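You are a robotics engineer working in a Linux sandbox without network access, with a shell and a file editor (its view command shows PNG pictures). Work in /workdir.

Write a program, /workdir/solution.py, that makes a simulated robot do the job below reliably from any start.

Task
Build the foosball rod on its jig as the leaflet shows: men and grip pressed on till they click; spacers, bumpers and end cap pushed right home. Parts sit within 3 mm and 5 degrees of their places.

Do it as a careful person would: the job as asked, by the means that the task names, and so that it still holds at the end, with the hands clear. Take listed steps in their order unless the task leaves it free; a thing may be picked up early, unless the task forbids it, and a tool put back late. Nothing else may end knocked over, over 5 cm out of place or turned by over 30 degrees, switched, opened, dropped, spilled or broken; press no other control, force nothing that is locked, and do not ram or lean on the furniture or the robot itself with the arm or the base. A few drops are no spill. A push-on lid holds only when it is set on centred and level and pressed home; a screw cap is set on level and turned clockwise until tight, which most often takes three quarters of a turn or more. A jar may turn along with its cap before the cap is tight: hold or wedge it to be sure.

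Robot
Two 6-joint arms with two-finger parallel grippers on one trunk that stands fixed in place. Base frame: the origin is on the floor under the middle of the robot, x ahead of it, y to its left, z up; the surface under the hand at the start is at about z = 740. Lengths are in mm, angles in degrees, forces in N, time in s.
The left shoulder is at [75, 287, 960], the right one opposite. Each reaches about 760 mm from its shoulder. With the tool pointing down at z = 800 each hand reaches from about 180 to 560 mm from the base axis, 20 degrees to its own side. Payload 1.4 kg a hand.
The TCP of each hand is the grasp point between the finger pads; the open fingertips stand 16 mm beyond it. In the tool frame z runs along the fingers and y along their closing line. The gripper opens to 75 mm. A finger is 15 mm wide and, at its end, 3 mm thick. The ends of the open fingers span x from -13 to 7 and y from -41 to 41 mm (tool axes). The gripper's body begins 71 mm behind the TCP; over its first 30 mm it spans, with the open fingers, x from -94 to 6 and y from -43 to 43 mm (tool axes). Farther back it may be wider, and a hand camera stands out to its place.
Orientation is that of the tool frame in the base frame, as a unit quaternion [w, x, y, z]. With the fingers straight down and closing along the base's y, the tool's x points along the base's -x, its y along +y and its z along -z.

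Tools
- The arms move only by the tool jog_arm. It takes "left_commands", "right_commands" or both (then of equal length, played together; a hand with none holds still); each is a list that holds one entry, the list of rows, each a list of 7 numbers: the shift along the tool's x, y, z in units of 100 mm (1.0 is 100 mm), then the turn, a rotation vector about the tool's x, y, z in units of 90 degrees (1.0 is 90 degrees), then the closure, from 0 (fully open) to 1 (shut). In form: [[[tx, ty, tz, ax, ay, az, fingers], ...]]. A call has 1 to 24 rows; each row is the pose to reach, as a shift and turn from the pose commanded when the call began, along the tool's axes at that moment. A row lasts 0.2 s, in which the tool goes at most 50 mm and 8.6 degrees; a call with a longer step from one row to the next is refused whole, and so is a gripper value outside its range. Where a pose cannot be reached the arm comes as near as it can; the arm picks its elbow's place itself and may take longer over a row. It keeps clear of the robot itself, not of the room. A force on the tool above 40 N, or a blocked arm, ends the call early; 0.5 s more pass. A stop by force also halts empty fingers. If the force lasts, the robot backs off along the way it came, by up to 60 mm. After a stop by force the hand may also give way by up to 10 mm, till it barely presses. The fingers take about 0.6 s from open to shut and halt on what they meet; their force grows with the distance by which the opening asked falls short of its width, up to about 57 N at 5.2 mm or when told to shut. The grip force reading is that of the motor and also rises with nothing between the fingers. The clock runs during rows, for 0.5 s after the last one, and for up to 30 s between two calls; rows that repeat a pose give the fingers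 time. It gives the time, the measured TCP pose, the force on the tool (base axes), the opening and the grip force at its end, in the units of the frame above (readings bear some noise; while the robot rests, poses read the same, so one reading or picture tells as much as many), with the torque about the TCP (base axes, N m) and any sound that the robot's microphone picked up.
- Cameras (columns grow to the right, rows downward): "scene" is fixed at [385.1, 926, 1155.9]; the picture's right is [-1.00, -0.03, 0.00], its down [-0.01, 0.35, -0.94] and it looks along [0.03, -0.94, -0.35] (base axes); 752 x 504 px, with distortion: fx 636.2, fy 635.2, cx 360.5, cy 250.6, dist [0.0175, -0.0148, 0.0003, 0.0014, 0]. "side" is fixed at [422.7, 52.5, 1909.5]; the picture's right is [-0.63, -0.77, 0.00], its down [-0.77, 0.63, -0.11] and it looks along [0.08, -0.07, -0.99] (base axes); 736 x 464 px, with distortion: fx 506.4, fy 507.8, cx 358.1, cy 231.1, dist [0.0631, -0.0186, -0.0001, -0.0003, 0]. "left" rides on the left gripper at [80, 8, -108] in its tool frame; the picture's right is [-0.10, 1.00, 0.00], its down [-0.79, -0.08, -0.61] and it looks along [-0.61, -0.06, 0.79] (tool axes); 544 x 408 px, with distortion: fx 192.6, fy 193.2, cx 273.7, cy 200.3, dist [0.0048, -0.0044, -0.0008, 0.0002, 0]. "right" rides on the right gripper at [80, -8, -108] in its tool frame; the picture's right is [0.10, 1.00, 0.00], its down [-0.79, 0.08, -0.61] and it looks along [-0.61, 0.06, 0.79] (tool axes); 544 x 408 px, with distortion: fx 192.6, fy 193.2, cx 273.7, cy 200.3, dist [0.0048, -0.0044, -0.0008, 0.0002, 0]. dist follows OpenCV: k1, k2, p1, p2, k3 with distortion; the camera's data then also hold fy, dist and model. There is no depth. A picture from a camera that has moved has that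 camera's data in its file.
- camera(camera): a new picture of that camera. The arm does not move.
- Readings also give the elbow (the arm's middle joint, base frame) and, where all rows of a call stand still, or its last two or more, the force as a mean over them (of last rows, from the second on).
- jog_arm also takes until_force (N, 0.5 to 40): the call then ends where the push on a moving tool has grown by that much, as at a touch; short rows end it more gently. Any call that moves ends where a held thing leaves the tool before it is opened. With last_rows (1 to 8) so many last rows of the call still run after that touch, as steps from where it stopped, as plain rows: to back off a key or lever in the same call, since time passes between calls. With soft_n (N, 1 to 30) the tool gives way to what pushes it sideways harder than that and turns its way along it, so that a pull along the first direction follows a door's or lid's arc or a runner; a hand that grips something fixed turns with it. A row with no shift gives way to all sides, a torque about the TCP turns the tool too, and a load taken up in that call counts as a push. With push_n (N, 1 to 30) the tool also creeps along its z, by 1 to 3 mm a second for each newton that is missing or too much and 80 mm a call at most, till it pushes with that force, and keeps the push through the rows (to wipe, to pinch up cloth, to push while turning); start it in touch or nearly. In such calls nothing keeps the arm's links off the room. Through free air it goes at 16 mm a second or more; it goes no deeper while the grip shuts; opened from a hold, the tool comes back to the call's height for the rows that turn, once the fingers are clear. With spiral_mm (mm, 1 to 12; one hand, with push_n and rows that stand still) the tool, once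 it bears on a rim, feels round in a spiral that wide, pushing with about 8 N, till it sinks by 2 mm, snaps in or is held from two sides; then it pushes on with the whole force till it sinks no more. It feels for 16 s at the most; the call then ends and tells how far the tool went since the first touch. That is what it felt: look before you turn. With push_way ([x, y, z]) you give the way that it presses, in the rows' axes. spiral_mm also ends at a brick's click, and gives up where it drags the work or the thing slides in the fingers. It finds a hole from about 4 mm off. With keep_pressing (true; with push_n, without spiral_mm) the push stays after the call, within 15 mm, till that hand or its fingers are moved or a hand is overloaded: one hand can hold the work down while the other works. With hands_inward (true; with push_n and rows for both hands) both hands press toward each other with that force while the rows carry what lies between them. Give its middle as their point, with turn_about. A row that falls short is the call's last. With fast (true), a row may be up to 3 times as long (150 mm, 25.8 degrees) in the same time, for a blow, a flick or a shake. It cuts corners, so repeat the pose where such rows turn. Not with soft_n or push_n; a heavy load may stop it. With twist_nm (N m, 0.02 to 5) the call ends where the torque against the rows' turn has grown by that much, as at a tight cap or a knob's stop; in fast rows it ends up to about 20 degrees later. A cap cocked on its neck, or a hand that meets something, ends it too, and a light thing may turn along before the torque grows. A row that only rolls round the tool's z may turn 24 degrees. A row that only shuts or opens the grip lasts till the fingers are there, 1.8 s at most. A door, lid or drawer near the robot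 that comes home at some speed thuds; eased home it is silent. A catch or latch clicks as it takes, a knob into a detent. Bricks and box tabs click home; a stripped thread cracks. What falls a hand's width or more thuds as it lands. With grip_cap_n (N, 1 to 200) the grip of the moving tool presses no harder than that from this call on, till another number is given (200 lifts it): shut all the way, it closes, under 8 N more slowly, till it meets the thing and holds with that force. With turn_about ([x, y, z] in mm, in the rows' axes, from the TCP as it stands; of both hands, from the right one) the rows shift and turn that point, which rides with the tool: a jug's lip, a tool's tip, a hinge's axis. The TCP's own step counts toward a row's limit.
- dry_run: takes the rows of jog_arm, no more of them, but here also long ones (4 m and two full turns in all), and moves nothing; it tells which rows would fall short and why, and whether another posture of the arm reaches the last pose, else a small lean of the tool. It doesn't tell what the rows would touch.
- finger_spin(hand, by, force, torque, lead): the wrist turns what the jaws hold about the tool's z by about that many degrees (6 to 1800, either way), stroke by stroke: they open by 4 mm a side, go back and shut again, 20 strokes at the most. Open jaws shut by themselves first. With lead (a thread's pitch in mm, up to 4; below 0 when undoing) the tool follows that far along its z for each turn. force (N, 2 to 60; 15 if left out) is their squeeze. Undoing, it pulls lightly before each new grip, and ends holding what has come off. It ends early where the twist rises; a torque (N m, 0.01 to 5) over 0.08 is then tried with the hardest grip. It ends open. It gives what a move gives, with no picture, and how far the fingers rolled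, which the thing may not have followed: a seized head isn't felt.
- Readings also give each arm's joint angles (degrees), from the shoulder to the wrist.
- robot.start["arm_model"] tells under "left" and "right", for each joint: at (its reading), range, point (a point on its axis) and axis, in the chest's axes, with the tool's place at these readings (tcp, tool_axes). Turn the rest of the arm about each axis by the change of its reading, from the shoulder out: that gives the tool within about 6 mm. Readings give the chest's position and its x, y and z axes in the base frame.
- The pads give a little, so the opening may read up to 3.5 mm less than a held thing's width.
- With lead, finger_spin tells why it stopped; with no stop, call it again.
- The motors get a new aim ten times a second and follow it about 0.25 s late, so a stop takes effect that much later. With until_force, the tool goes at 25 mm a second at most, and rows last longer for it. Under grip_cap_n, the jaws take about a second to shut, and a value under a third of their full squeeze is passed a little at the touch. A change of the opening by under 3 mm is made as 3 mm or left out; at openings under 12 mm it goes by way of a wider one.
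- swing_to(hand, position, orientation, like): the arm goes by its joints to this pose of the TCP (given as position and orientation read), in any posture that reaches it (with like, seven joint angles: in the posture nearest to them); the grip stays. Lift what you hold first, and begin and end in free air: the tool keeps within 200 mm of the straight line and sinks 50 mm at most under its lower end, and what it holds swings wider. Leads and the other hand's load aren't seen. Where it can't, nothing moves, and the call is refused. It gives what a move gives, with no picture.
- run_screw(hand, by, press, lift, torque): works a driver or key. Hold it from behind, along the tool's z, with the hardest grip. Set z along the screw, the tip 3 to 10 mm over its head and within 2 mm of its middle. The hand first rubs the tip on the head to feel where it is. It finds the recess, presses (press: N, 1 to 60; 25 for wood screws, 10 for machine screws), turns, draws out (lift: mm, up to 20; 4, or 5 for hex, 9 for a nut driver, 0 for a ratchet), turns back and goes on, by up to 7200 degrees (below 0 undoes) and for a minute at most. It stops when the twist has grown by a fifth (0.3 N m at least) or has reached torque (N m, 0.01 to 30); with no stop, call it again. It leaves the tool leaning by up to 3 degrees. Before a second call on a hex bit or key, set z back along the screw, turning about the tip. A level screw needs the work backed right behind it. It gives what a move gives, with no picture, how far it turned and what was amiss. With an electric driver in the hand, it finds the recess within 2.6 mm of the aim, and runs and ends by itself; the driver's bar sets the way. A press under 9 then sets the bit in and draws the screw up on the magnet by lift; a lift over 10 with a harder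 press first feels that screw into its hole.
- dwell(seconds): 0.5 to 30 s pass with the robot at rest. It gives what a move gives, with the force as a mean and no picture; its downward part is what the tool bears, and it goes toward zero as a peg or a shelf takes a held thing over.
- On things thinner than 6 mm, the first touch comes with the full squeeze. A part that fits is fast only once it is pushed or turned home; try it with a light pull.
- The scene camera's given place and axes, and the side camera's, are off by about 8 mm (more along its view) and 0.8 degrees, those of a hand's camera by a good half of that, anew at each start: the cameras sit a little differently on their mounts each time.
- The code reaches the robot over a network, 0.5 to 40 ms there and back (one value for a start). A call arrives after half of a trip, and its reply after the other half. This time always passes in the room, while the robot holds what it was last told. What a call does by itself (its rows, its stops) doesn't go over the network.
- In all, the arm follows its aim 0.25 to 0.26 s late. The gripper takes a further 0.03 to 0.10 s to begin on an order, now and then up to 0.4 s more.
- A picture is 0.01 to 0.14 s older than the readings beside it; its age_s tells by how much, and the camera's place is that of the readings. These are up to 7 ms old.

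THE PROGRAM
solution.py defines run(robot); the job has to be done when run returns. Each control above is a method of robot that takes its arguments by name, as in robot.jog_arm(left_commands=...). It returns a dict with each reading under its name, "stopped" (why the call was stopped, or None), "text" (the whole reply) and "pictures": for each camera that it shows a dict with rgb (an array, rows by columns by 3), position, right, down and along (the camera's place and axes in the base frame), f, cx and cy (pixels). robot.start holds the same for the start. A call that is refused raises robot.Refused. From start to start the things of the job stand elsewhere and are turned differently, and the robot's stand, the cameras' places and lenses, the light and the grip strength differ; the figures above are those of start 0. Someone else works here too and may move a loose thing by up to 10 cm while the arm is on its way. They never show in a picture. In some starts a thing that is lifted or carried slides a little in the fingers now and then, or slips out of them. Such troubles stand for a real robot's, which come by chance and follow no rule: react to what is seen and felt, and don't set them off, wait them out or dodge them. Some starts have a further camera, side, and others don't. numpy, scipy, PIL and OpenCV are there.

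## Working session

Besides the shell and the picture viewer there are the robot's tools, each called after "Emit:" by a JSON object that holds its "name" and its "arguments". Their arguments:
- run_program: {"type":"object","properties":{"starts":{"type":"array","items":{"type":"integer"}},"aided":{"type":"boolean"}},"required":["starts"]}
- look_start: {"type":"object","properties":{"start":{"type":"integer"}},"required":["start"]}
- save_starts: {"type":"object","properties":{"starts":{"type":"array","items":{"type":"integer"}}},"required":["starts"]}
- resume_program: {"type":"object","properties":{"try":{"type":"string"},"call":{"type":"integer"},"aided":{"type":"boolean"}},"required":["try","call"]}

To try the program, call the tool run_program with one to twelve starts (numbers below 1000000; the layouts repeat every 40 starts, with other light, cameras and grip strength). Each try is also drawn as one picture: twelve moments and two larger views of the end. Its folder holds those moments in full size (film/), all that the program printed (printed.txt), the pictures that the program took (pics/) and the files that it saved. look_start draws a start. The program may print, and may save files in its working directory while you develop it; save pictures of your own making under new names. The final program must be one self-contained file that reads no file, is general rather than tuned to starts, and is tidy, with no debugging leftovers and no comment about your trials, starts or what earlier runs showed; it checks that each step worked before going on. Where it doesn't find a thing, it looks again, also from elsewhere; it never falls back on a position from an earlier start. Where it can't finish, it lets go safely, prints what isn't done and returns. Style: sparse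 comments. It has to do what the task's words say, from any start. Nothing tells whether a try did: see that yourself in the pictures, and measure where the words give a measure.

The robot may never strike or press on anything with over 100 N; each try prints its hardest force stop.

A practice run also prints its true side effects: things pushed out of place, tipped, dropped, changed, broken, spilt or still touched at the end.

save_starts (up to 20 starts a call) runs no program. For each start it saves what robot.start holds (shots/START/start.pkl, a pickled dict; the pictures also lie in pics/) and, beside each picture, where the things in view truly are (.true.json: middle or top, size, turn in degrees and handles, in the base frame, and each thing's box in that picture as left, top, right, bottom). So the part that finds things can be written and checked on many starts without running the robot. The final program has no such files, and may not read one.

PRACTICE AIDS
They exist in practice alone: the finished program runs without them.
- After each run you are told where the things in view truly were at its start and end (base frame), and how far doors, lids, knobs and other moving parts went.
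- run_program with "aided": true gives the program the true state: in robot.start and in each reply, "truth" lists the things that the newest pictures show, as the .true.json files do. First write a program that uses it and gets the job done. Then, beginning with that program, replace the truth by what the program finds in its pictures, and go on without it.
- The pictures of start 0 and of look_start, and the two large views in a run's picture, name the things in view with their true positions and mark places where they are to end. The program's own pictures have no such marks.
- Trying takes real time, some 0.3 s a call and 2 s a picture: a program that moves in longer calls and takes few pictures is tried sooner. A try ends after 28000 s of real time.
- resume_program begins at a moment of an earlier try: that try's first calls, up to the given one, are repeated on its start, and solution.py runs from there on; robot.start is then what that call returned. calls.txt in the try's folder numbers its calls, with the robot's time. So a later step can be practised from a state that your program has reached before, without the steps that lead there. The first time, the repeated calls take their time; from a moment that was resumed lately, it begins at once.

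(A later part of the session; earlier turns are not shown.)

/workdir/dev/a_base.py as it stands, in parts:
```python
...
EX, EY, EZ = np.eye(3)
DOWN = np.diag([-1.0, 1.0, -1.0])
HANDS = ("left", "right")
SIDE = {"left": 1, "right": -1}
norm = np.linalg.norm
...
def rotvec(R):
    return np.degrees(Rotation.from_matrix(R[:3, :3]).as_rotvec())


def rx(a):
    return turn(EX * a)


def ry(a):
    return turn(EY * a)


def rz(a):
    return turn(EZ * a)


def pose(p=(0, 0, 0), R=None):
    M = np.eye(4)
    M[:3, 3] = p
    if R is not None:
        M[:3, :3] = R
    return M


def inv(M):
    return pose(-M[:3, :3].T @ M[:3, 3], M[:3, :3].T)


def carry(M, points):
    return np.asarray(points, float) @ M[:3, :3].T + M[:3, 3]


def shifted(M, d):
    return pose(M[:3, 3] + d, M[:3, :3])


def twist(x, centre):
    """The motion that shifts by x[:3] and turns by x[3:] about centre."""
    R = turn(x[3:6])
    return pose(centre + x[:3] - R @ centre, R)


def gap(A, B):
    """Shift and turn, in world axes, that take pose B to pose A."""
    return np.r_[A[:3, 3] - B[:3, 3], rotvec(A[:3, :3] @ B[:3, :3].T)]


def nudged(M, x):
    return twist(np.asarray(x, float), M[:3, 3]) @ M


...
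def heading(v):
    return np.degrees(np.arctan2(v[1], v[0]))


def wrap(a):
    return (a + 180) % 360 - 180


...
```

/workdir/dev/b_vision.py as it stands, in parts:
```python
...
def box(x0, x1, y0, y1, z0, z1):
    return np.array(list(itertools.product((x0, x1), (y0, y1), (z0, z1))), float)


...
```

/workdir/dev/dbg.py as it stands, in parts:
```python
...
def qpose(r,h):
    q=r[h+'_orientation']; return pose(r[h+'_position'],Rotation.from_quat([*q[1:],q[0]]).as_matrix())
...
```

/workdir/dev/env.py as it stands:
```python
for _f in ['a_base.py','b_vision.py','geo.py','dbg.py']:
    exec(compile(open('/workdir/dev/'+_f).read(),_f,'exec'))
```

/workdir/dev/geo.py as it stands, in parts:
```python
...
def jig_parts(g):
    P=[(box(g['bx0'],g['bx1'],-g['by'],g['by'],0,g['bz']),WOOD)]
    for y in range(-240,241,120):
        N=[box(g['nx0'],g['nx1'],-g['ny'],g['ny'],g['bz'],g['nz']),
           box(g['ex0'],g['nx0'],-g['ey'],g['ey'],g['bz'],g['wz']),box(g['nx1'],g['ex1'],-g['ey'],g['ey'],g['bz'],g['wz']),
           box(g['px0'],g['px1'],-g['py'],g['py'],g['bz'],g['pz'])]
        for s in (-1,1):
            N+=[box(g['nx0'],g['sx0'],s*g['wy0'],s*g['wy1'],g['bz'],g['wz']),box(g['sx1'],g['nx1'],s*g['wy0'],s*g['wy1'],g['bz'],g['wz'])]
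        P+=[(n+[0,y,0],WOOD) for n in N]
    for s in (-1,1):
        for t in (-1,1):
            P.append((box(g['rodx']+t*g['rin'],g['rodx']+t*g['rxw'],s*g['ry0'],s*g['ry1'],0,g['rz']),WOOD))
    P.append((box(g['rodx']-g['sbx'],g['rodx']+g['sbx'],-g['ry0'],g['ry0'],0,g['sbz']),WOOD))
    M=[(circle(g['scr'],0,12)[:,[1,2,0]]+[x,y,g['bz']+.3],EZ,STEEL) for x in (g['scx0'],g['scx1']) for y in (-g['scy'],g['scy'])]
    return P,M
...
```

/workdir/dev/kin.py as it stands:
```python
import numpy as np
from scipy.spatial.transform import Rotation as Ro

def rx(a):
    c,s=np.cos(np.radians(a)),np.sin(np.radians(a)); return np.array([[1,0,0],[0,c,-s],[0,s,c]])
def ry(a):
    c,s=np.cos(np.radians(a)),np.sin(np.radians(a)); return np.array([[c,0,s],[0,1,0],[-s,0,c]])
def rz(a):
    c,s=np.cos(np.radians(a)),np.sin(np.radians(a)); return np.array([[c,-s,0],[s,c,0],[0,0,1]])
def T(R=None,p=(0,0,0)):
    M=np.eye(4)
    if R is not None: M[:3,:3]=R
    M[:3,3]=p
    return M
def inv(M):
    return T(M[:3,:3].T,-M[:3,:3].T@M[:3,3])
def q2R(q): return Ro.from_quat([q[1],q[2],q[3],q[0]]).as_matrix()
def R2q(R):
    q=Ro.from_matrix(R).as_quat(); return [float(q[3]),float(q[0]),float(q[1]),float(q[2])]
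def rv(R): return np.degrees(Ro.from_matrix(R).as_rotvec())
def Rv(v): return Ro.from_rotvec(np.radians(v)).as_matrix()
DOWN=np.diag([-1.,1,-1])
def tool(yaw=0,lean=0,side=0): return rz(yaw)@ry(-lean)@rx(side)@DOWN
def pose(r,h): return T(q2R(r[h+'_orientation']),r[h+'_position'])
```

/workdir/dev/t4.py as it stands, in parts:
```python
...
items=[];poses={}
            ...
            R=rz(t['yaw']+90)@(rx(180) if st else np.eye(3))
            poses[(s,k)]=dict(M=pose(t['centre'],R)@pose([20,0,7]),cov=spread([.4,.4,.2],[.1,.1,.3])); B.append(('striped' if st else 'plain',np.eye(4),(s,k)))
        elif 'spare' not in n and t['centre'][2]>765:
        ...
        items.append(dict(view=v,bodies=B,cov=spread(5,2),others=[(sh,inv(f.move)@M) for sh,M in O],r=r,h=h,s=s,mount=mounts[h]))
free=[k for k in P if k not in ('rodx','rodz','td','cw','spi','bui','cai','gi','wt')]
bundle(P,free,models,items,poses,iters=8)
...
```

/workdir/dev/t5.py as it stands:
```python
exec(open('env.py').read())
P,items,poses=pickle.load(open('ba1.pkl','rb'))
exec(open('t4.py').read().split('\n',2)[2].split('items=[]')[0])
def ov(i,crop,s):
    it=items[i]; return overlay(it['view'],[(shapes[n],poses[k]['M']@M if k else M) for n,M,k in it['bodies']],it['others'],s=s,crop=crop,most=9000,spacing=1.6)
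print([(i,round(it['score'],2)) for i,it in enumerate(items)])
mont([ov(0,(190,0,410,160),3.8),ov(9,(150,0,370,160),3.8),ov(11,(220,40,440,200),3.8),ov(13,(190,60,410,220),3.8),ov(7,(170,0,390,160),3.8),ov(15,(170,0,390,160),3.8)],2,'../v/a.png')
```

View /workdir/v/a.png

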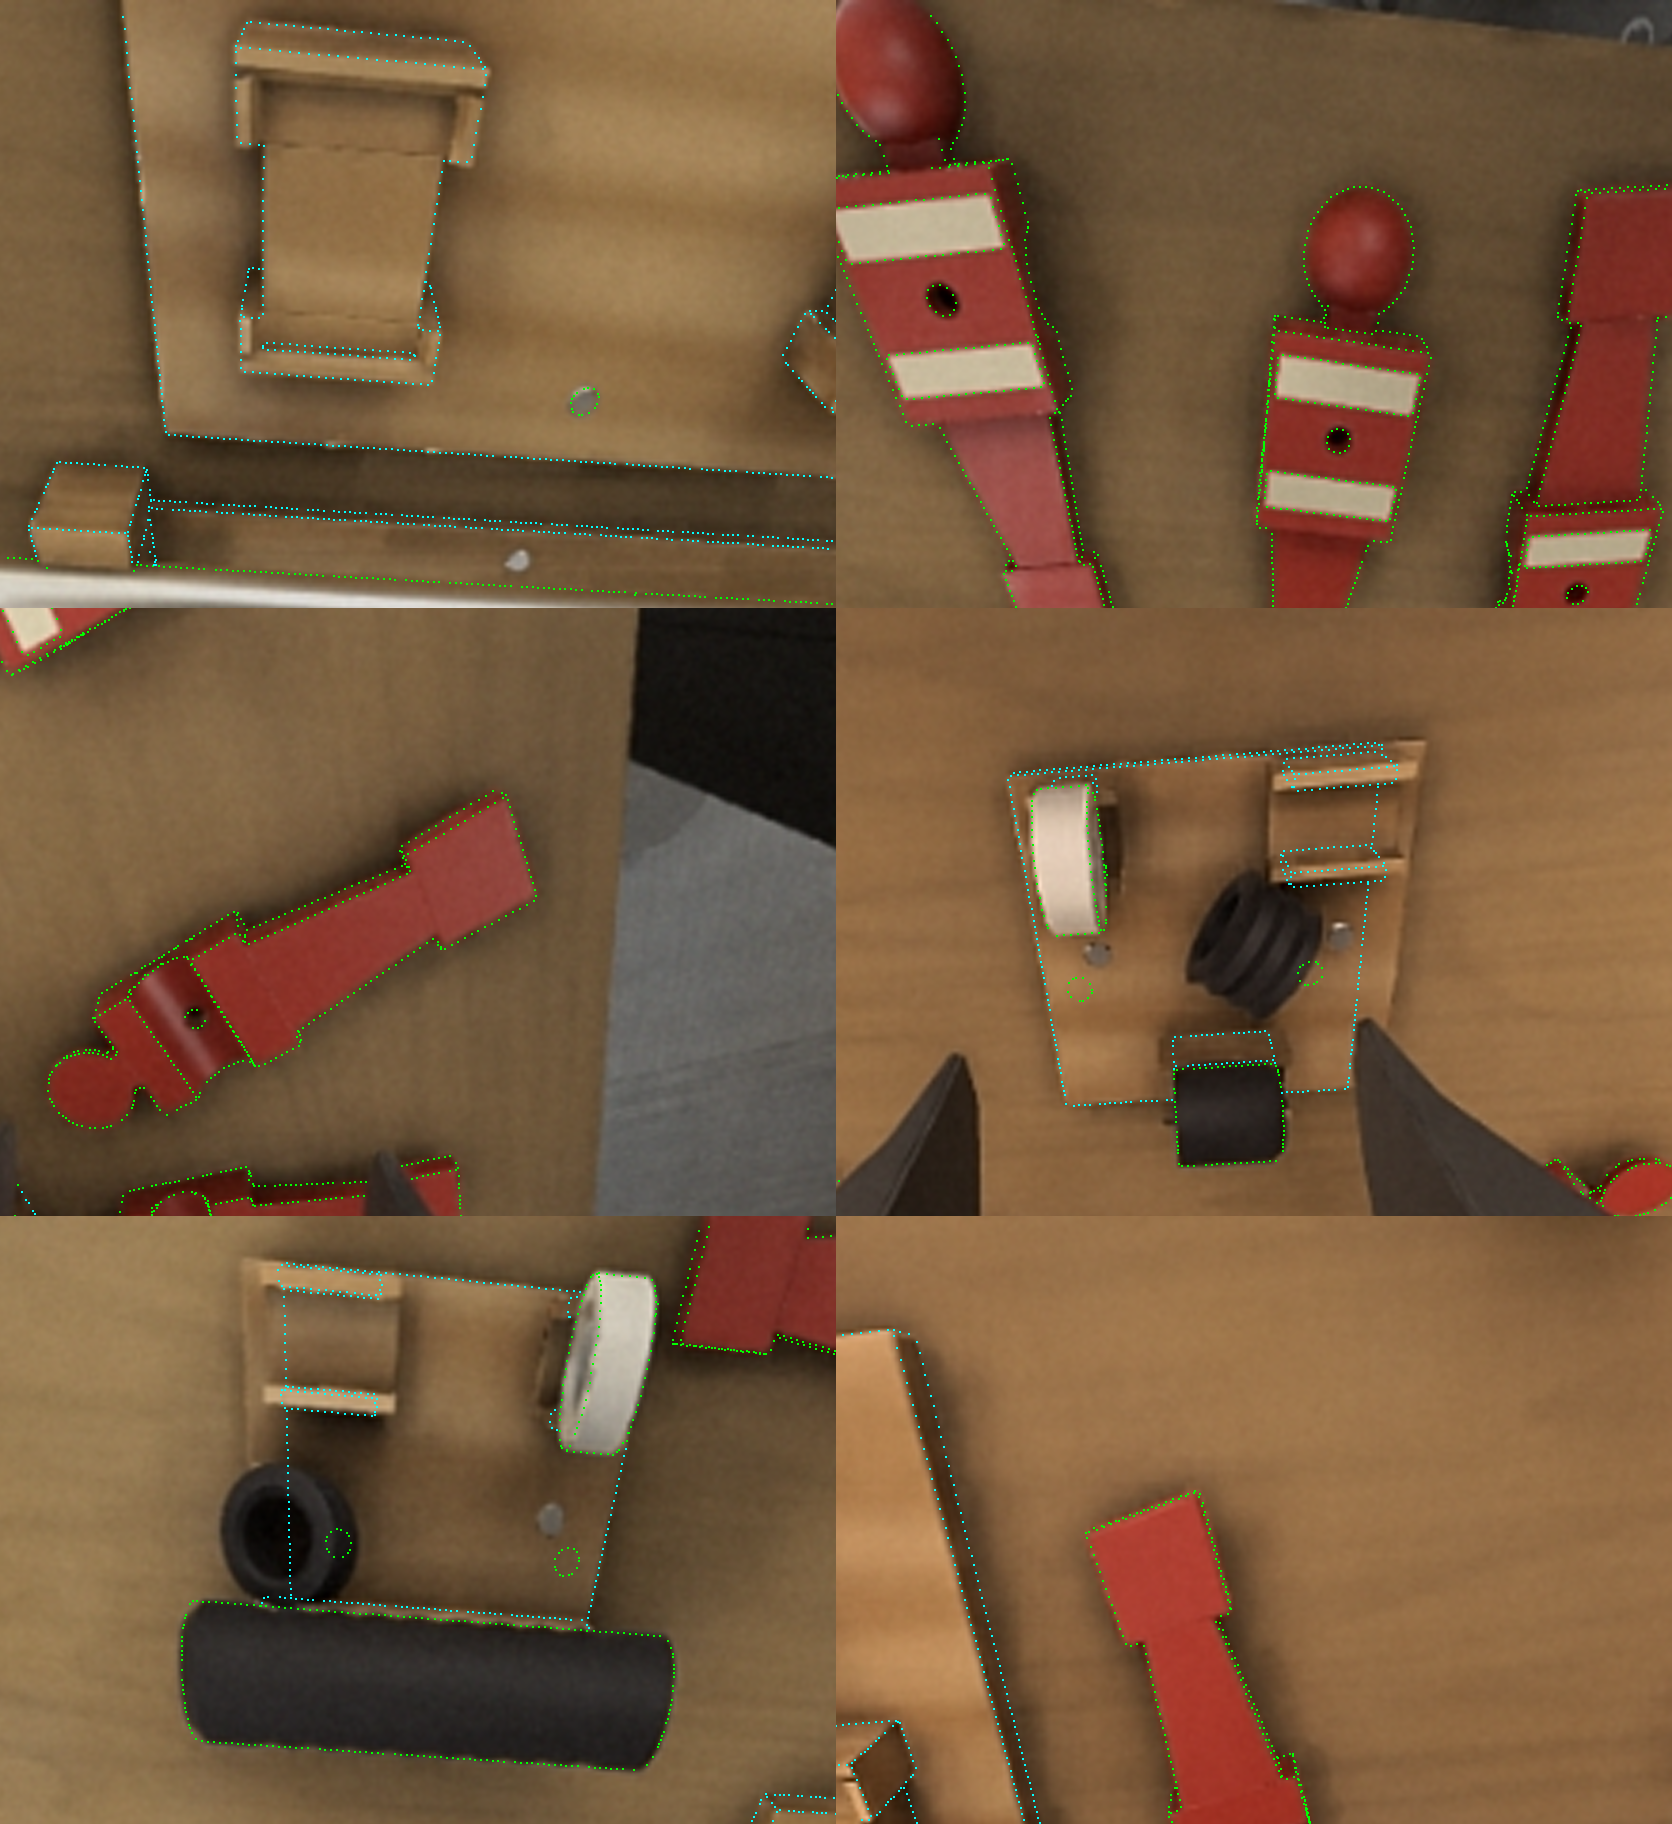

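```bash
cd /workdir/dev; python3 - <<'E'
exec(open('env.py').read())
P,_,_=pickle.load(open('ba1.pkl','rb'))
P={k:round(float(v),2) for k,v in P.items()}
P.update(ty1=439,tsx=-159,tsy0=366,tsy1=424,by_=13,sy=8,capy=15,wzi=34.5,nx0=-25.3,nx1=13.8,wy0=15.5,cr=8,cw=3,pinz=12,fz=33,fx0=-17,fx1=7.5)
s=open('geo.py').read()
s=s.replace("box(g['ex0'],g['nx0'],-g['ey'],g['ey'],g['bz'],g['wz']),box(g['nx1'],g['ex1'],-g['ey'],g['ey'],g['bz'],g['wz']),","wall(g['ex0'],g['nx0'],-g['ey'],g['ey'],g),wall(g['ex1'],g['nx1'],-g['ey'],g['ey'],g),")
s=s.replace("N+=[box(g['nx0'],g['sx0'],s*g['wy0'],s*g['wy1'],g['bz'],g['wz']),box(g['sx1'],g['nx1'],s*g['wy0'],s*g['wy1'],g['bz'],g['wz'])]","N+=[wall(s*g['wy1'],s*g['wy0'],g['nx0'],g['sx0'],g)[:,[1,0,2]],wall(s*g['wy1'],s*g['wy0'],g['sx1'],g['nx1'],g)[:,[1,0,2]]]")
s+="\ndef wall(xo,xi,y0,y1,g): return np.array([(x,y,z) for x,zt in ((xo,g['wz']),(xi,g['wzi'])) for y in (y0,y1) for z in (g['bz'],zt)])\n"
s+="PP="+repr(P)+"\n"
open('geo.py','w').write(s)
E
sed -i "s/^P={.*/P=dict(PP)/; s/pose(\[20,0,7\])/pose([17.8,0,7])/; s/'td','cw',/'td','fz','fx0','fx1',/" t4.py; python3 t4.py | tail -2; sed -i '/^print/d; s/^mont.*/mont([ov(0,(230,0,340,115),7),ov(4,(215,105,325,220),7),ov(15,(170,20,390,160),3.8),ov(13,(190,60,410,220),3.8)],2,"..\/v\/a.png")/' t5.py; python3 t5.py
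```

```text
7 score 0.581 step 0.37
bx0=-90.13, bx1=44.14, by=279.83, bz=11.07, nx0=-25.62, nx1=13.54, ny=14.87, nz=33.12, wz=36.64, wy0=15.27, wy1=18.99, sx0=-17.72, sx1=7.13, ex0=-29.07, ex1=16.88, ey=18.92, px0=-77.01, px1=-65.30, py=10.94, pz=40.22, scy=180.02, scx0=-75.43, scx1=29.42(±0.2), scr=3.26, ry0=287.96, ry1=311.93, rxw=19.40, rz=30.40, rin=7.67(±0.2), sbx=9.70, sbz=4.01, pinz=10.53, tx0=-20.05, tx1=18.22, tw=15.07, gr=8.27, lx=-55.56, lw0=11.78, lw1=7.43, ld0=8.83, ld1=5.51, fx=-75.78, fw=10.81, fd=6.30, hx=29.91, ha=10.71, hb=10.66, hc=8.47, nw=5.13, nd=4.56, hr=2.49, s0=-15.23, s1=-7.58, s2=6.75, s3=14.40, sw=13.92, ax0=-202.31, ax1=-115.58, ty0=350.31, ty1=439.81, tz=3.27, tsx=-160.41, tsy0=364.90, tsy1=425.12(±0.2), cr=7.98, cw=2.52, cz=17.61, sy=8.48, by_=13.75, capw=6.95, capz=17.66(±0.2), capy=16.13(±0.2), gw=7.55, gz=16.27(±0.2), gy=43.67(±0.4), gx=-126.12, gyc=-394.33, gzc=30.64, gr_=16.09, gl=56.93, spr=13.53, spl=5.07, bur=13.22, bul=9.65, car=12.17, cal=12.56, wzi=35.01
```

View /workdir/v/a.png

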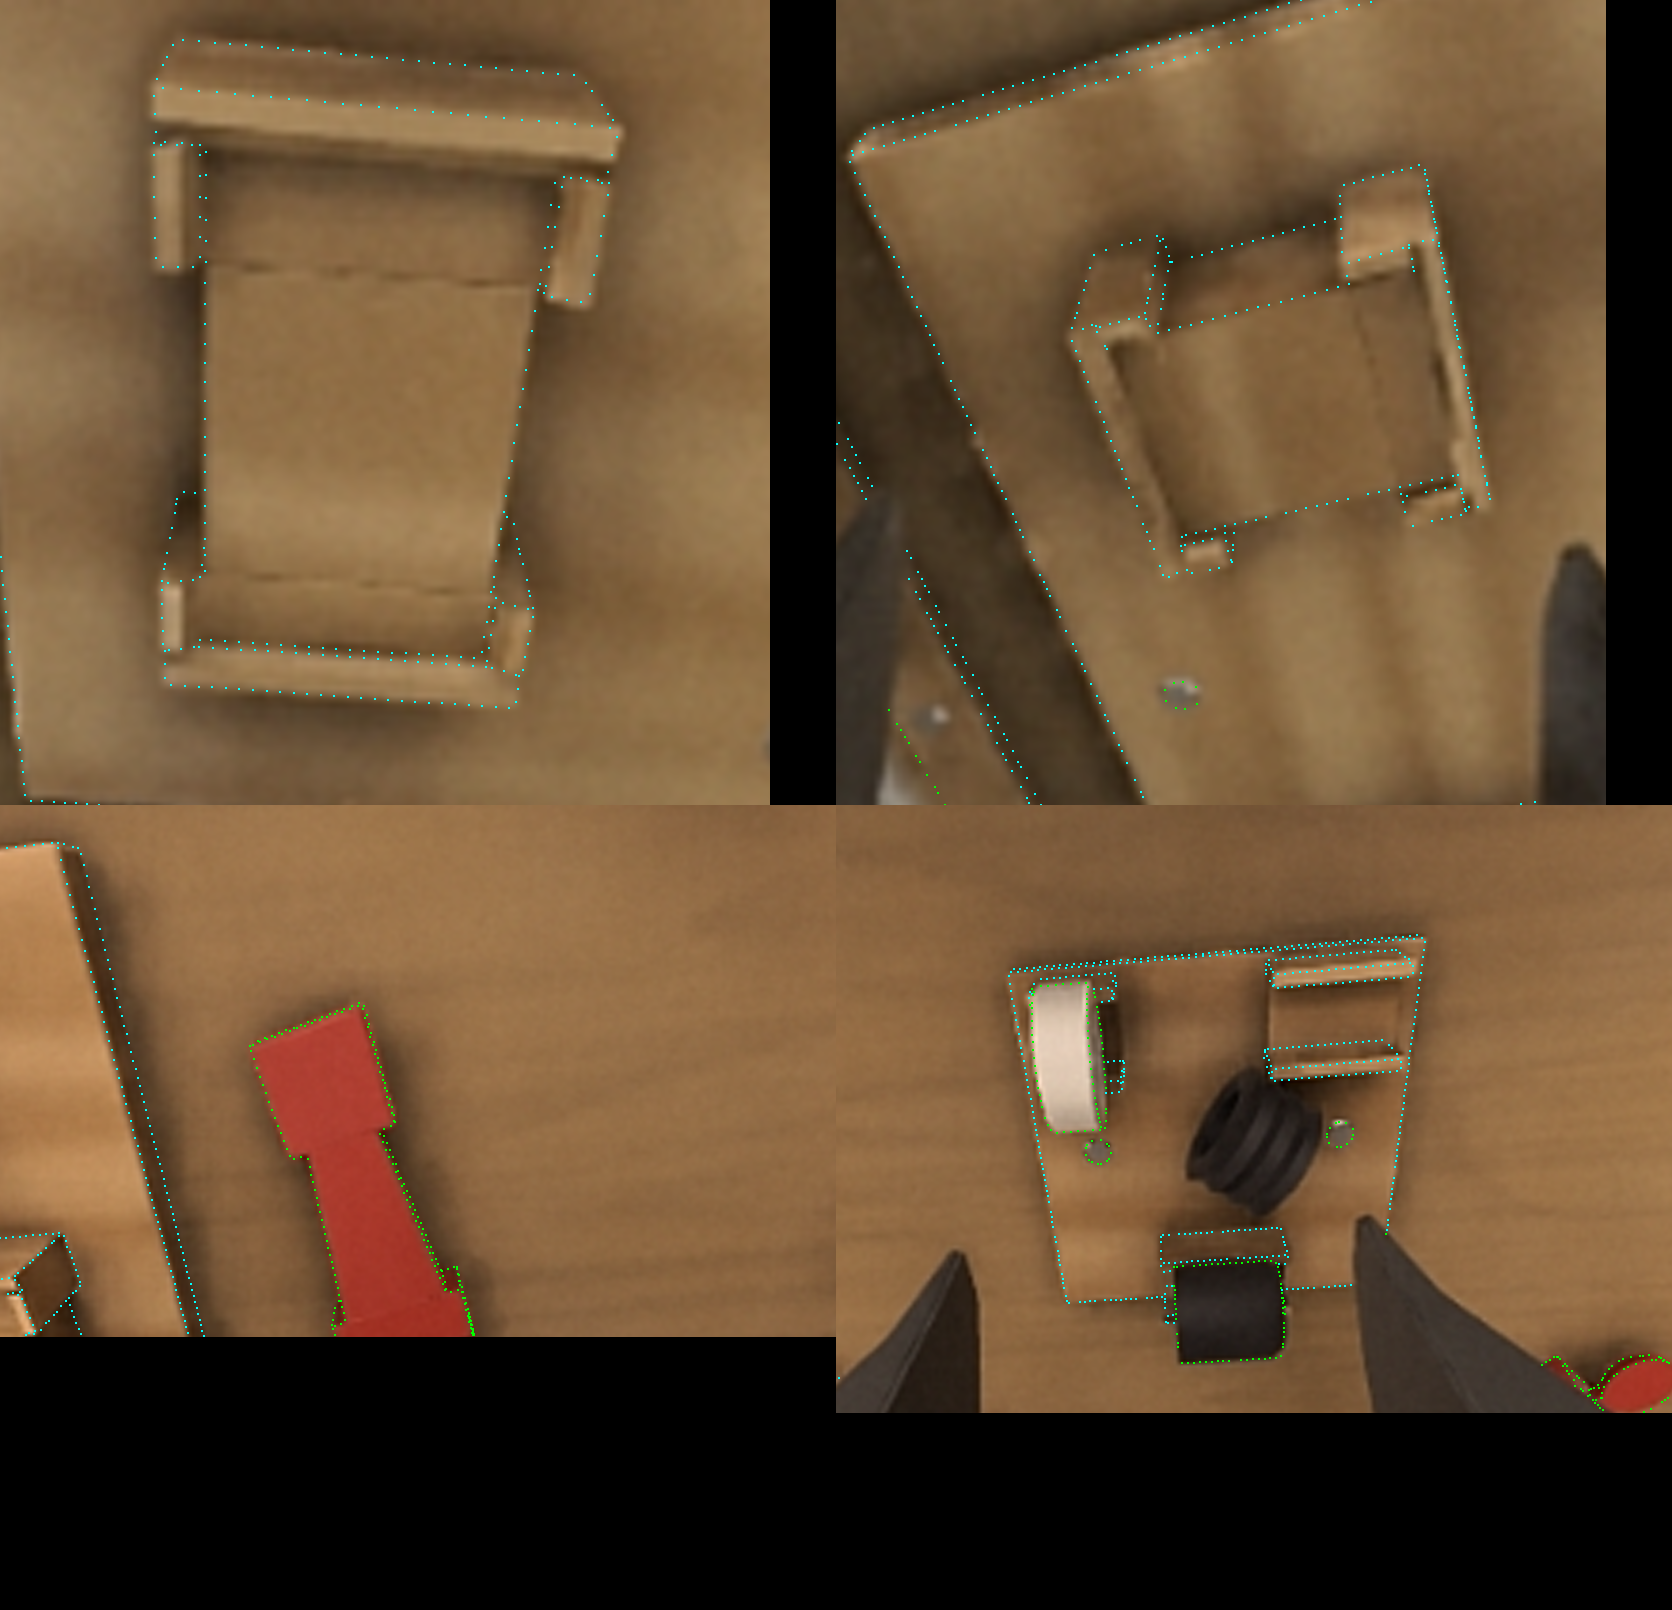

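```bash
cd /workdir/dev; cat > t6.py <<'E'
exec(open('env.py').read())
from scipy.optimize import least_squares
P,items,poses=pickle.load(open('ba1.pkl','rb'))
def chain(q,s):
    # q: 6 joint readings -> frames
    M=pose([60,300*s,960],rz(-s*q[0])); Fs=[M]
    M=M@pose([20,0,0],ry(q[1])); Fs.append(M)
    M=M@pose([0,0,264],ry(q[2]-90)); Fs.append(M)
    M=M@pose([245,0,60],ry(q[3])); Fs.append(M)
    M=M@pose([74,0,0],rz(s*(q[4]-90))); Fs.append(M)
    M=M@pose([35.3,0,0],rx(-s*q[5])); Fs.append(M)
    return Fs,M@pose([131,0,-44],ry(90))
def grav(Fs):
    ms=[(1,1.45,[0,0,132]),(2,.98,[122,0,55]),(3,.47,[55,0,0]),(5,.9,[40,0,-5])]
    ax=[EZ,EY,EY,EY,EZ,EX]; out=[]
    for j in range(6):
        t=sum((np.cross(carry(Fs[k],c)-Fs[j][:3,3],[0,0,-9.81*m])/1000 for k,m,c in ms if k>=j),np.zeros(3))
        out.append(t@(Fs[j][:3,:3]@ax[j]))
    return np.array(out)
for st in (28,24):
  for h in HANDS:
    s=SIDE[h]; D=[i for i in items if i['s']==st and i['h']==h and i['score']>.5]
    Q=[np.delete(i['r'][h+'_joint angles'],2) for i in D]
    Tt=[i['view'].pose@inv(i['mount']) for i in D]; Tr=[qpose(i['r'],h) for i in D]
    print(st,h,len(D),'fk err',np.abs([gap(chain(q,s)[1],t) for q,t in zip(Q,Tr)]).max(0))
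    tau=[grav(chain(q,s)[0]) for q in Q]
    def res(x,flex):
        out=[]
        for q,t,tr,ta in zip(Q,Tt,Tr,tau):
            sg=np.array([1,1,1,1,s,-s])
            M=chain(q+x[:6]+flex*x[6:12]*ta*sg,s)[1]@inv(chain(q,s)[1])@tr
            M=twist(x[18:24],np.array([60,300*s,960.]))@M@twist(x[12:18],np.zeros(3))
            out.append(gap(t,M)*[1,1,1,3,3,3])
        return np.r_[np.ravel(out),x[:6]/3,x[6:12]/.3,x[12:15]/1,x[15:18]/.5,x[18:21]/.5,x[21:]/.1]
    for flex in (0,1):
        x=least_squares(res,np.zeros(24),args=(flex,),loss='soft_l1').x; r=res(x,flex)[:-24].reshape(-1,6)/[1,1,1,3,3,3]
        print('  off',x[:6],'flex',x[6:12]*flex,'tool',x[12:18],'base',x[18:],'\n   rms',np.sqrt((r**2).mean(0)))
    if st==24 and h=='left':
        for q,ta,rr in zip(Q,tau,r): print(q,ta,rr)
E
python3 t6.py
```

```text
28 left 7 fk err [0.38 0.48 0.37 0.06 0.1  0.04]
  off [-0.11  0.41 -0.4   0.34  0.03  1.21] flex [-0. -0.  0. -0.  0. -0.] tool [ 0.15  0.38 -0.2   0.08  0.15 -0.1 ] base [ 0.05 -0.05  0.03  0.05 -0.03  0.  ] 
   rms [0.48 2.07 0.6  0.16 0.11 0.26]
  off [-0.12  0.27 -0.02  0.39  0.04  1.21] flex [-0.    0.02 -0.1   0.12  0.01  0.  ] tool [ 0.2   0.31 -0.11  0.09  0.15 -0.09] base [ 0.04 -0.05 -0.    0.04 -0.03  0.  ] 
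   rms [0.46 2.06 0.57 0.16 0.11 0.26]
28 right 11 fk err [0.38 0.47 0.64 0.11 0.16 0.16]
  off [-0.18 -0.51  0.81 -2.76 -0.47  1.31] flex [ 0. -0. -0. -0.  0. -0.] tool [ 0.25 -0.24 -0.76  0.   -0.37  0.08] base [-7.89 -0.23  0.02 -0.05 -0.   -0.  ] 
   rms [5.17 1.08 4.21 0.16 1.06 0.17]
  off [-0.15 -1.04 -0.34 -3.27 -0.45  1.33] flex [-0.   -0.    0.45  0.13  0.    0.  ] tool [-0.05 -0.3  -0.41 -0.03 -0.24  0.09] base [-6.89 -0.23  0.04 -0.08 -0.   -0.  ] 
   rms [5.01 1.19 4.15 0.18 1.02 0.17]
24 left 20 fk err [0.39 0.6  0.48 0.13 0.13 0.13]
  off [ 0.09  1.05  0.49 -0.31  0.57  3.03] flex [ 0. -0. -0.  0. -0.  0.] tool [-0.21  0.   -1.88  0.1  -0.21 -0.06] base [ 1.83  0.48  0.08  0.04 -0.96  0.  ] 
   rms [0.75 0.83 0.36 0.1  0.37 0.15]
  off [ 0.1   0.37  0.63 -0.15  0.58  3.05] flex [ 0.    0.04 -0.02  0.44  0.01 -0.  ] tool [-0.21 -0.01 -0.25  0.11 -0.2  -0.05] base [ 2.1   0.46  0.04  0.04 -0.92  0.  ] 
   rms [0.69 0.8  0.33 0.12 0.27 0.15]
[-17.5  51.8  62.2  75.5  92.8 -17.3] [ 0.   10.58  4.32 -0.3  -0.04  0.  ] [ 1.57 -0.61 -0.42 -0.05 -0.09 -0.02]
[-17.5  51.8  62.2  75.5  92.8 -17.3] [ 0.   10.58  4.32 -0.3  -0.04  0.  ] [ 1.61 -1.1  -0.59 -0.07 -0.08 -0.12]
[-16.   35.4  93.3  51.7  90.2 -16.2] [ 0.    8.88  4.27 -0.05 -0.01 -0.  ] [-0.25  0.48 -0.13 -0.15  0.03  0.21]
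[-16.4  38.1  96.   55.4  92.5 -16.3] [ 0.    8.75  3.84 -0.3  -0.04  0.  ] [ 1.32 -0.91 -0.24 -0.14 -0.16  0.02]
[-24.3  30.6 103.7  45.9  90.3  55.4] [ 0.    8.15  4.1  -0.03  0.03 -0.  ] [-0.1  -0.75 -0.33 -0.09 -0.03 -0.09]
[-11.3  25.7 111.4  43.2  90.  -91. ] [ 0.    7.46  4.01 -0.01 -0.04  0.  ] [-0.06  0.85  0.4  -0.13 -0.01  0.12]
[ -4.9  19.6 111.5  41.2  95.7  34.7] [ 0.    7.09  4.42  0.17 -0.04 -0.  ] [-0.28  0.44 -0.03 -0.19 -0.    0.11]
[-20.3  20.5 121.2   9.6  80.  -17.8] [ 0.    7.32  4.53  0.71  0.09 -0.  ] [ 0.23 -0.29  0.2  -0.09 -0.14  0.17]
[ 4.6 57.4 54.7 57.7 90.5  4.3] [ 0.   11.58  4.87  0.24 -0.    0.  ] [ 0.04 -0.81  0.22  0.02  0.11 -0.14]
[-10.8  53.   72.9  24.1  85.1  70.7] [ 0.   11.53  5.17  0.77  0.09  0.02] [0.77 1.25 0.8  0.17 1.16 0.39]
[  2.6  51.9  76.2  22.3  91.2 -77.7] [ 0.   11.37  5.11  0.77 -0.05 -0.02] [ 0.12 -0.32 -0.22  0.02 -0.   -0.  ]
[-0.3 63.3 44.1 72.3 90.  79.4] [ 0.   11.78  4.66  0.    0.04  0.  ] [-0.21 -0.55  0.38 -0.11 -0.13 -0.18]
[  9.4  62.4  46.9  71.   90.  -70.5] [ 0.   11.69  4.63 -0.02 -0.04  0.  ] [ 0.15  0.84  0.02  0.16  0.17 -0.  ]
[19.3 49.6 74.1 32.9 98.  17.6] [ 0.   11.1   5.04  0.58 -0.07 -0.  ] [-0.11 -0.    0.02 -0.04 -0.06  0.03]
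[17.  41.7 92.8 45.6 90.4 17.2] [ 0.    9.37  4.08 -0.04  0.01 -0.  ] [ 0.2   0.76  0.16  0.17  0.01 -0.01]
[ 12.2  33.4 107.4  39.6  90.2  91.9] [ 0.    8.23  3.85 -0.01  0.04 -0.  ] [-0.27  0.18  0.13  0.07 -0.1  -0.13]
[ 24.4  37.5  99.4  42.7  90.  -55.6] [ 0.    8.86  4.01 -0.01 -0.04 -0.  ] [ 0.17  1.42  0.36  0.2  -0.08  0.13]
[ 32.   31.  112.   15.8 102.9  29.7] [ 0.    8.38  4.28  0.53 -0.12 -0.  ] [0.23 1.56 0.01 0.01 0.02 0.1 ]
[27.  53.9 52.9 73.  90.1 26.9] [ 0.   11.06  4.63 -0.03  0.02  0.  ] [-0.25  0.23  0.01  0.14  0.11 -0.05]
[ 44.   46.9  80.2  38.4 103.6  41.8] [ 0.   10.54  4.73  0.36 -0.12 -0.  ] [-1.26  0.01 -0.49  0.15 -0.05 -0.24]
24 right 21 fk err [0.56 0.64 0.54 0.13 0.08 0.14]
  off [-0.41  0.36  0.74 -2.85 -2.65  3.9 ] flex [-0. -0. -0.  0.  0. -0.] tool [-0.09 -0.12 -2.43 -0.14 -0.06  0.1 ] base [-7.71 -6.58 -0.   -0.45 -0.57 -0.  ] 
   rms [1.1  0.7  0.42 0.14 0.27 0.11]
  off [-0.34 -0.87  0.66 -2.78 -2.56  3.98] flex [ 0.    0.07  0.09  0.24  0.05 -0.  ] tool [-0.12 -0.09 -0.13 -0.15  0.    0.09] base [-7.26 -6.95 -0.17 -0.39 -0.53 -0.  ] 
   rms [0.97 0.73 0.42 0.15 0.13 0.1 ]
```

```bash
cd /workdir/dev; cat > t7.py <<'E'
exec(open('env.py').read())
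from scipy.optimize import least_squares
src=open('t6.py').read(); exec(src[src.index('def chain'):src.index('for st in')])
import kin
st=pickle.load(open('../runs/006_start24/steps.pkl','rb'))
def ik(M,q0,s): return least_squares(lambda q:gap(chain(q,s)[1],M)*[1,1,1,5,5,5],q0).x
X,Y=550,20; k=0; rows=[]
for h,d,r in st:
    s=SIDE[h]
    if d is None:
        C=pose([X,Y+s*120,850],kin.tool(0,35)) if k%2==0 else pose([X-150,Y+s*300,850],kin.tool(0,0)); k+=1
    else: C=shifted(C,d)
    q=np.delete(r[h+'_joint angles'],2); rows.append((ik(C,q,s),(ik(qpose(r,h),q,s)+q)/2))
im=np.full((900,1700,3),255,np.uint8)
A=np.array(rows)
for j in range(6):
    for b in range(4):
        a=A[b*61:(b+1)*61,:,j]; a=a-a[:,0].mean()
        cv2.line(im,(b*425,75+150*j),(b*425+420,75+150*j),(200,200,200))
        for c,col in ((0,(255,0,0)),(1,(0,0,255))):
            cv2.polylines(im,[np.c_[b*425+np.arange(61)*6.8,75+150*j-a[:,c]*35].astype(np.int32)],0,col,1,cv2.LINE_AA)
cv2.imwrite('../v/a.png',im)
print(np.percentile(A[:,0]-A[:,1],[2,25,50,75,98],axis=0))
E
python3 t7.py
```

```text
[[-0.2  -0.56 -0.66 -0.52 -0.33 -0.35]
 [-0.05 -0.25 -0.26 -0.14 -0.22 -0.17]
 [ 0.03 -0.06 -0.08  0.02 -0.21 -0.07]
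 [ 0.12  0.16  0.12  0.16 -0.11  0.03]
 [ 0.22  0.5   0.54  0.51  0.33  0.2 ]]
```

View /workdir/v/a.png

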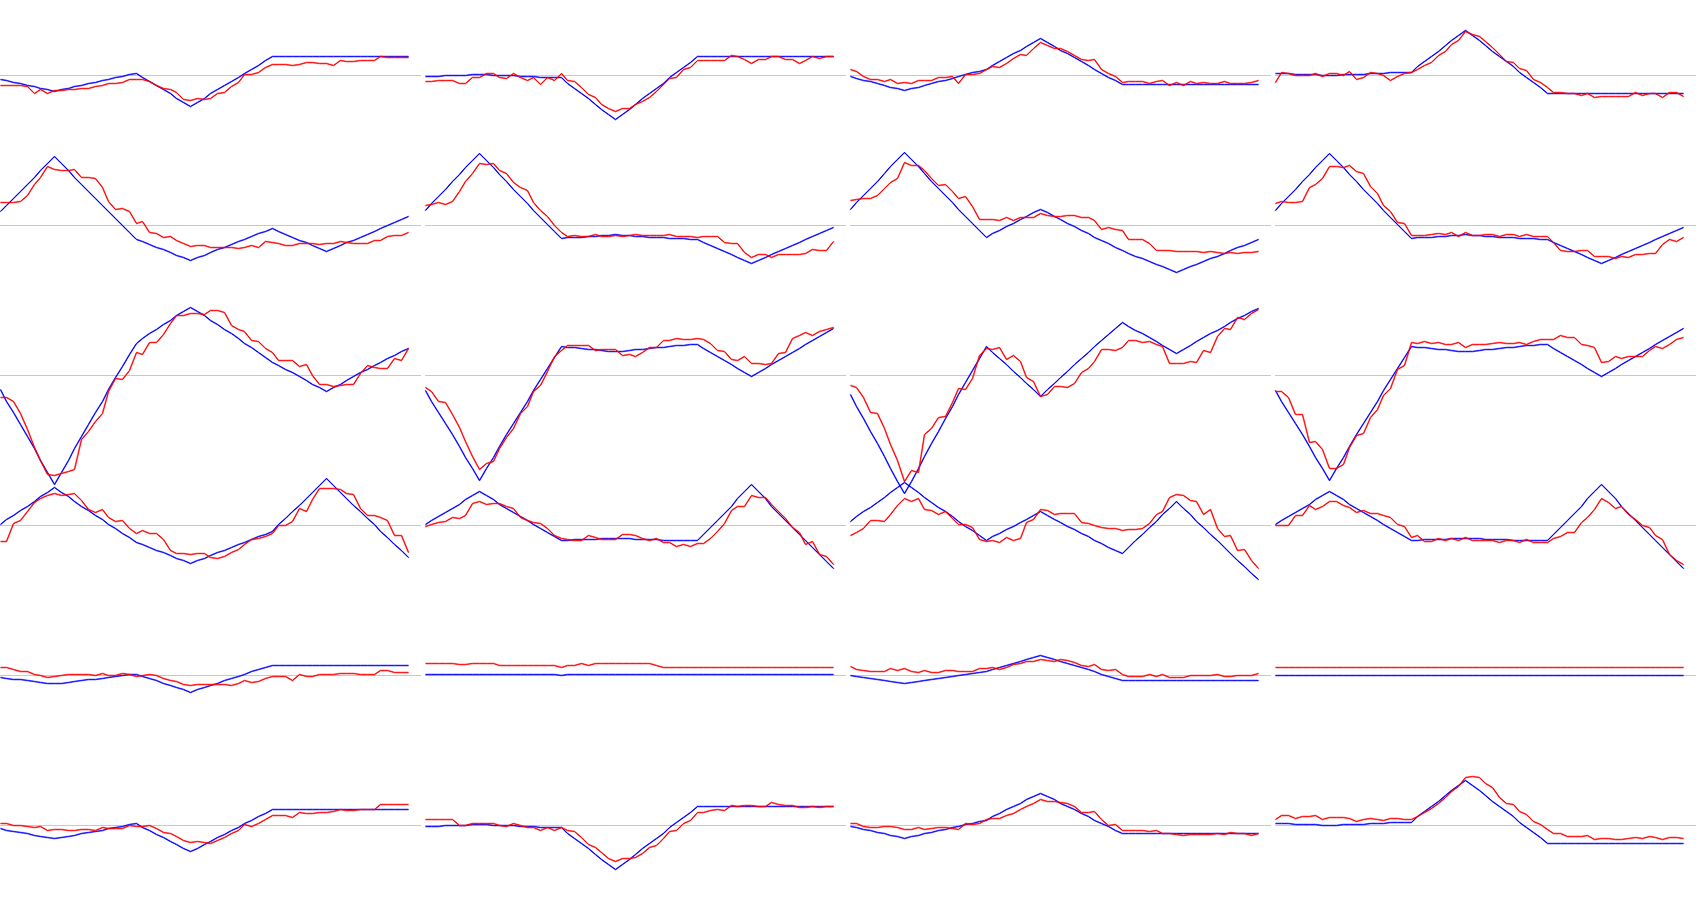

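```bash
cd /workdir/dev && cat > c_kin.py <<'E'

# ---------------------------------------------------------------- arm kinematics

LIMITS = np.array([[-140, 140], [-80, 112], [20, 170], [-86, 86], [6, 174], [-116, 116]])


def links(q, s):
    """Frames of the six joints and of the tool, in the base frame; s is 1 for the left arm, -1 for the right."""
    steps = (pose([60, 300 * s, 960], rz(-s * q[0])), pose([20, 0, 0], ry(q[1])), pose([0, 0, 264], ry(q[2] - 90)),
             pose([245, 0, 60], ry(q[3])), pose([74, 0, 0], rz(s * (q[4] - 90))), pose([35.3, 0, 0], rx(-s * q[5])),
             pose([131, 0, -44], ry(90)))
    return list(itertools.accumulate(steps, np.matmul))


def joints(M, s):
    """Joint angles, elbow up, for a tool pose, and the mm of reach to spare."""
    wrist = carry(M, [-44, 0, -166.3]) - [60, 300 * s, 960]
    yaw = heading(wrist)
    R = rz(-yaw) @ M[:3, :3]
    pitch, swing = heading([R[0, 2], -R[2, 2]]), np.degrees(np.arcsin(np.clip(R[1, 2], -1, 1)))
    x = np.hypot(*wrist[:2]) - 20 - 74 * np.cos(np.radians(pitch))
    z = wrist[2] + 74 * np.sin(np.radians(pitch))
    d, fore = np.hypot(x, z), np.hypot(245, 60)
    bend = np.degrees(np.arccos(np.clip((d * d - 264 ** 2 - fore ** 2) / (2 * 264 * fore), -1, 1)))
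    shoulder = heading([z, x]) - heading([264 + fore * np.cos(np.radians(bend)), fore * np.sin(np.radians(bend))])
    elbow = bend + heading([245, 60])
    roll = (ry(pitch) @ rz(swing)).T @ R[:, 1]
    return np.array([-s * yaw, shoulder, elbow, wrap(pitch - shoulder - elbow + 90), 90 + s * swing,
                     -s * heading(roll[1:])]), 264 + fore - d

E
cat > ex4.py <<'E'
import pickle
def run(robot):
    h='left'; s=1; rng=np.random.default_rng(0); S={}
    def rd(r):
        q=r[h+'_orientation']; return pose(r[h+'_position'],Rotation.from_quat([*q[1:],q[0]]).as_matrix())
    S['cmd']=rd(robot.start)
    def jog(Ms,g=1,**k):
        rows=[]
        for M in Ms:
            D=inv(S['cmd'])@M; rows.append([float(x) for x in np.r_[D[:3,3]/100,rotvec(D)/90,g]])
        r=robot.jog_arm(left_commands=[rows],**k); S['cmd']=Ms[-1]; S['r']=r
        return rd(r)
    def go(M):
        a,b=joints(S['cmd'],s)[0],joints(M,s)[0]
        return jog([links(a+(b-a)*t,s)[-1] for t in np.linspace(0,1,21)[1:]])
    out={}
    for name,M0 in (('far',pose([600,250,830],ry(-40)@DOWN)),('near',pose([450,350,830],ry(-15)@rz(90)@DOWN))):
        m=go(M0); print(name,'go',gap(m,M0).round(2), [gap(jog([M0]),M0)[:3].round(1).tolist() for _ in range(3)])
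        E={k:[] for k in ('plain','hold','dither','dither2','above','ilc')}
        for i in range(6):
            T=lambda: shifted(M0,rng.normal(size=3)*3)
            M=T(); E['plain'].append(gap(jog([M]),M)[:3])
            E['hold'].append(gap(jog([M]*8),M)[:3])
            M=T(); q=joints(M,s)[0]; A=np.array([.5,.8,.8,.8,.6,.5])
            E['dither'].append(gap(jog([links(q+A*a,s)[-1] for a in (1,-1,.8,-.6,.45,-.3,.15,0)]),M)[:3])
            M=T(); q=joints(M,s)[0]
            E['dither2'].append(gap(jog([links(q+A*a,s)[-1] for a in (1,1,-.7,-.7,.4,.4,-.2,-.2,0)]),M)[:3])
            M=T(); E['above'].append(gap(jog([shifted(M,[0,0,z]) for z in (10,10,7,4,2,0)]),M)[:3])
            M=T(); C=M; e=[]
            for k in range(5):
                m=jog([C]); d=gap(M,m); C=nudged(C,d*.7); e.append(norm(d[:3]))
            E['ilc'].append(e)
        for k,v in E.items(): print('  ',k,np.mean(v,0).round(2),np.std(v,0).round(2))
    M=pose([560,440,775],ry(-35)@DOWN); go(shifted(M,[0,0,50])); go(M)
    for z in list(range(770,735,-3))+list(range(740,775,5)):
        m=jog([shifted(M,[0,0,z-775])]*3); r=S['r']
        print(z,m[:3,3].round(1),r['left_mean force'],r['stopped'])
        if r['left_mean force'][2]>30: break
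    m=jog([M]*3)
    m=jog([shifted(M,[0,0,-z]) for z in range(3,37,3)],until_force=6); print(m[:3,3],S['r']['text'][:900])
    S['cmd']=m; m2=jog([shifted(m,[0,0,20])]*3); print(gap(m2,S['cmd']).round(1))
E
cat a_base.py c_kin.py ex4.py > ../solution.py
```

```text
(no output)
```

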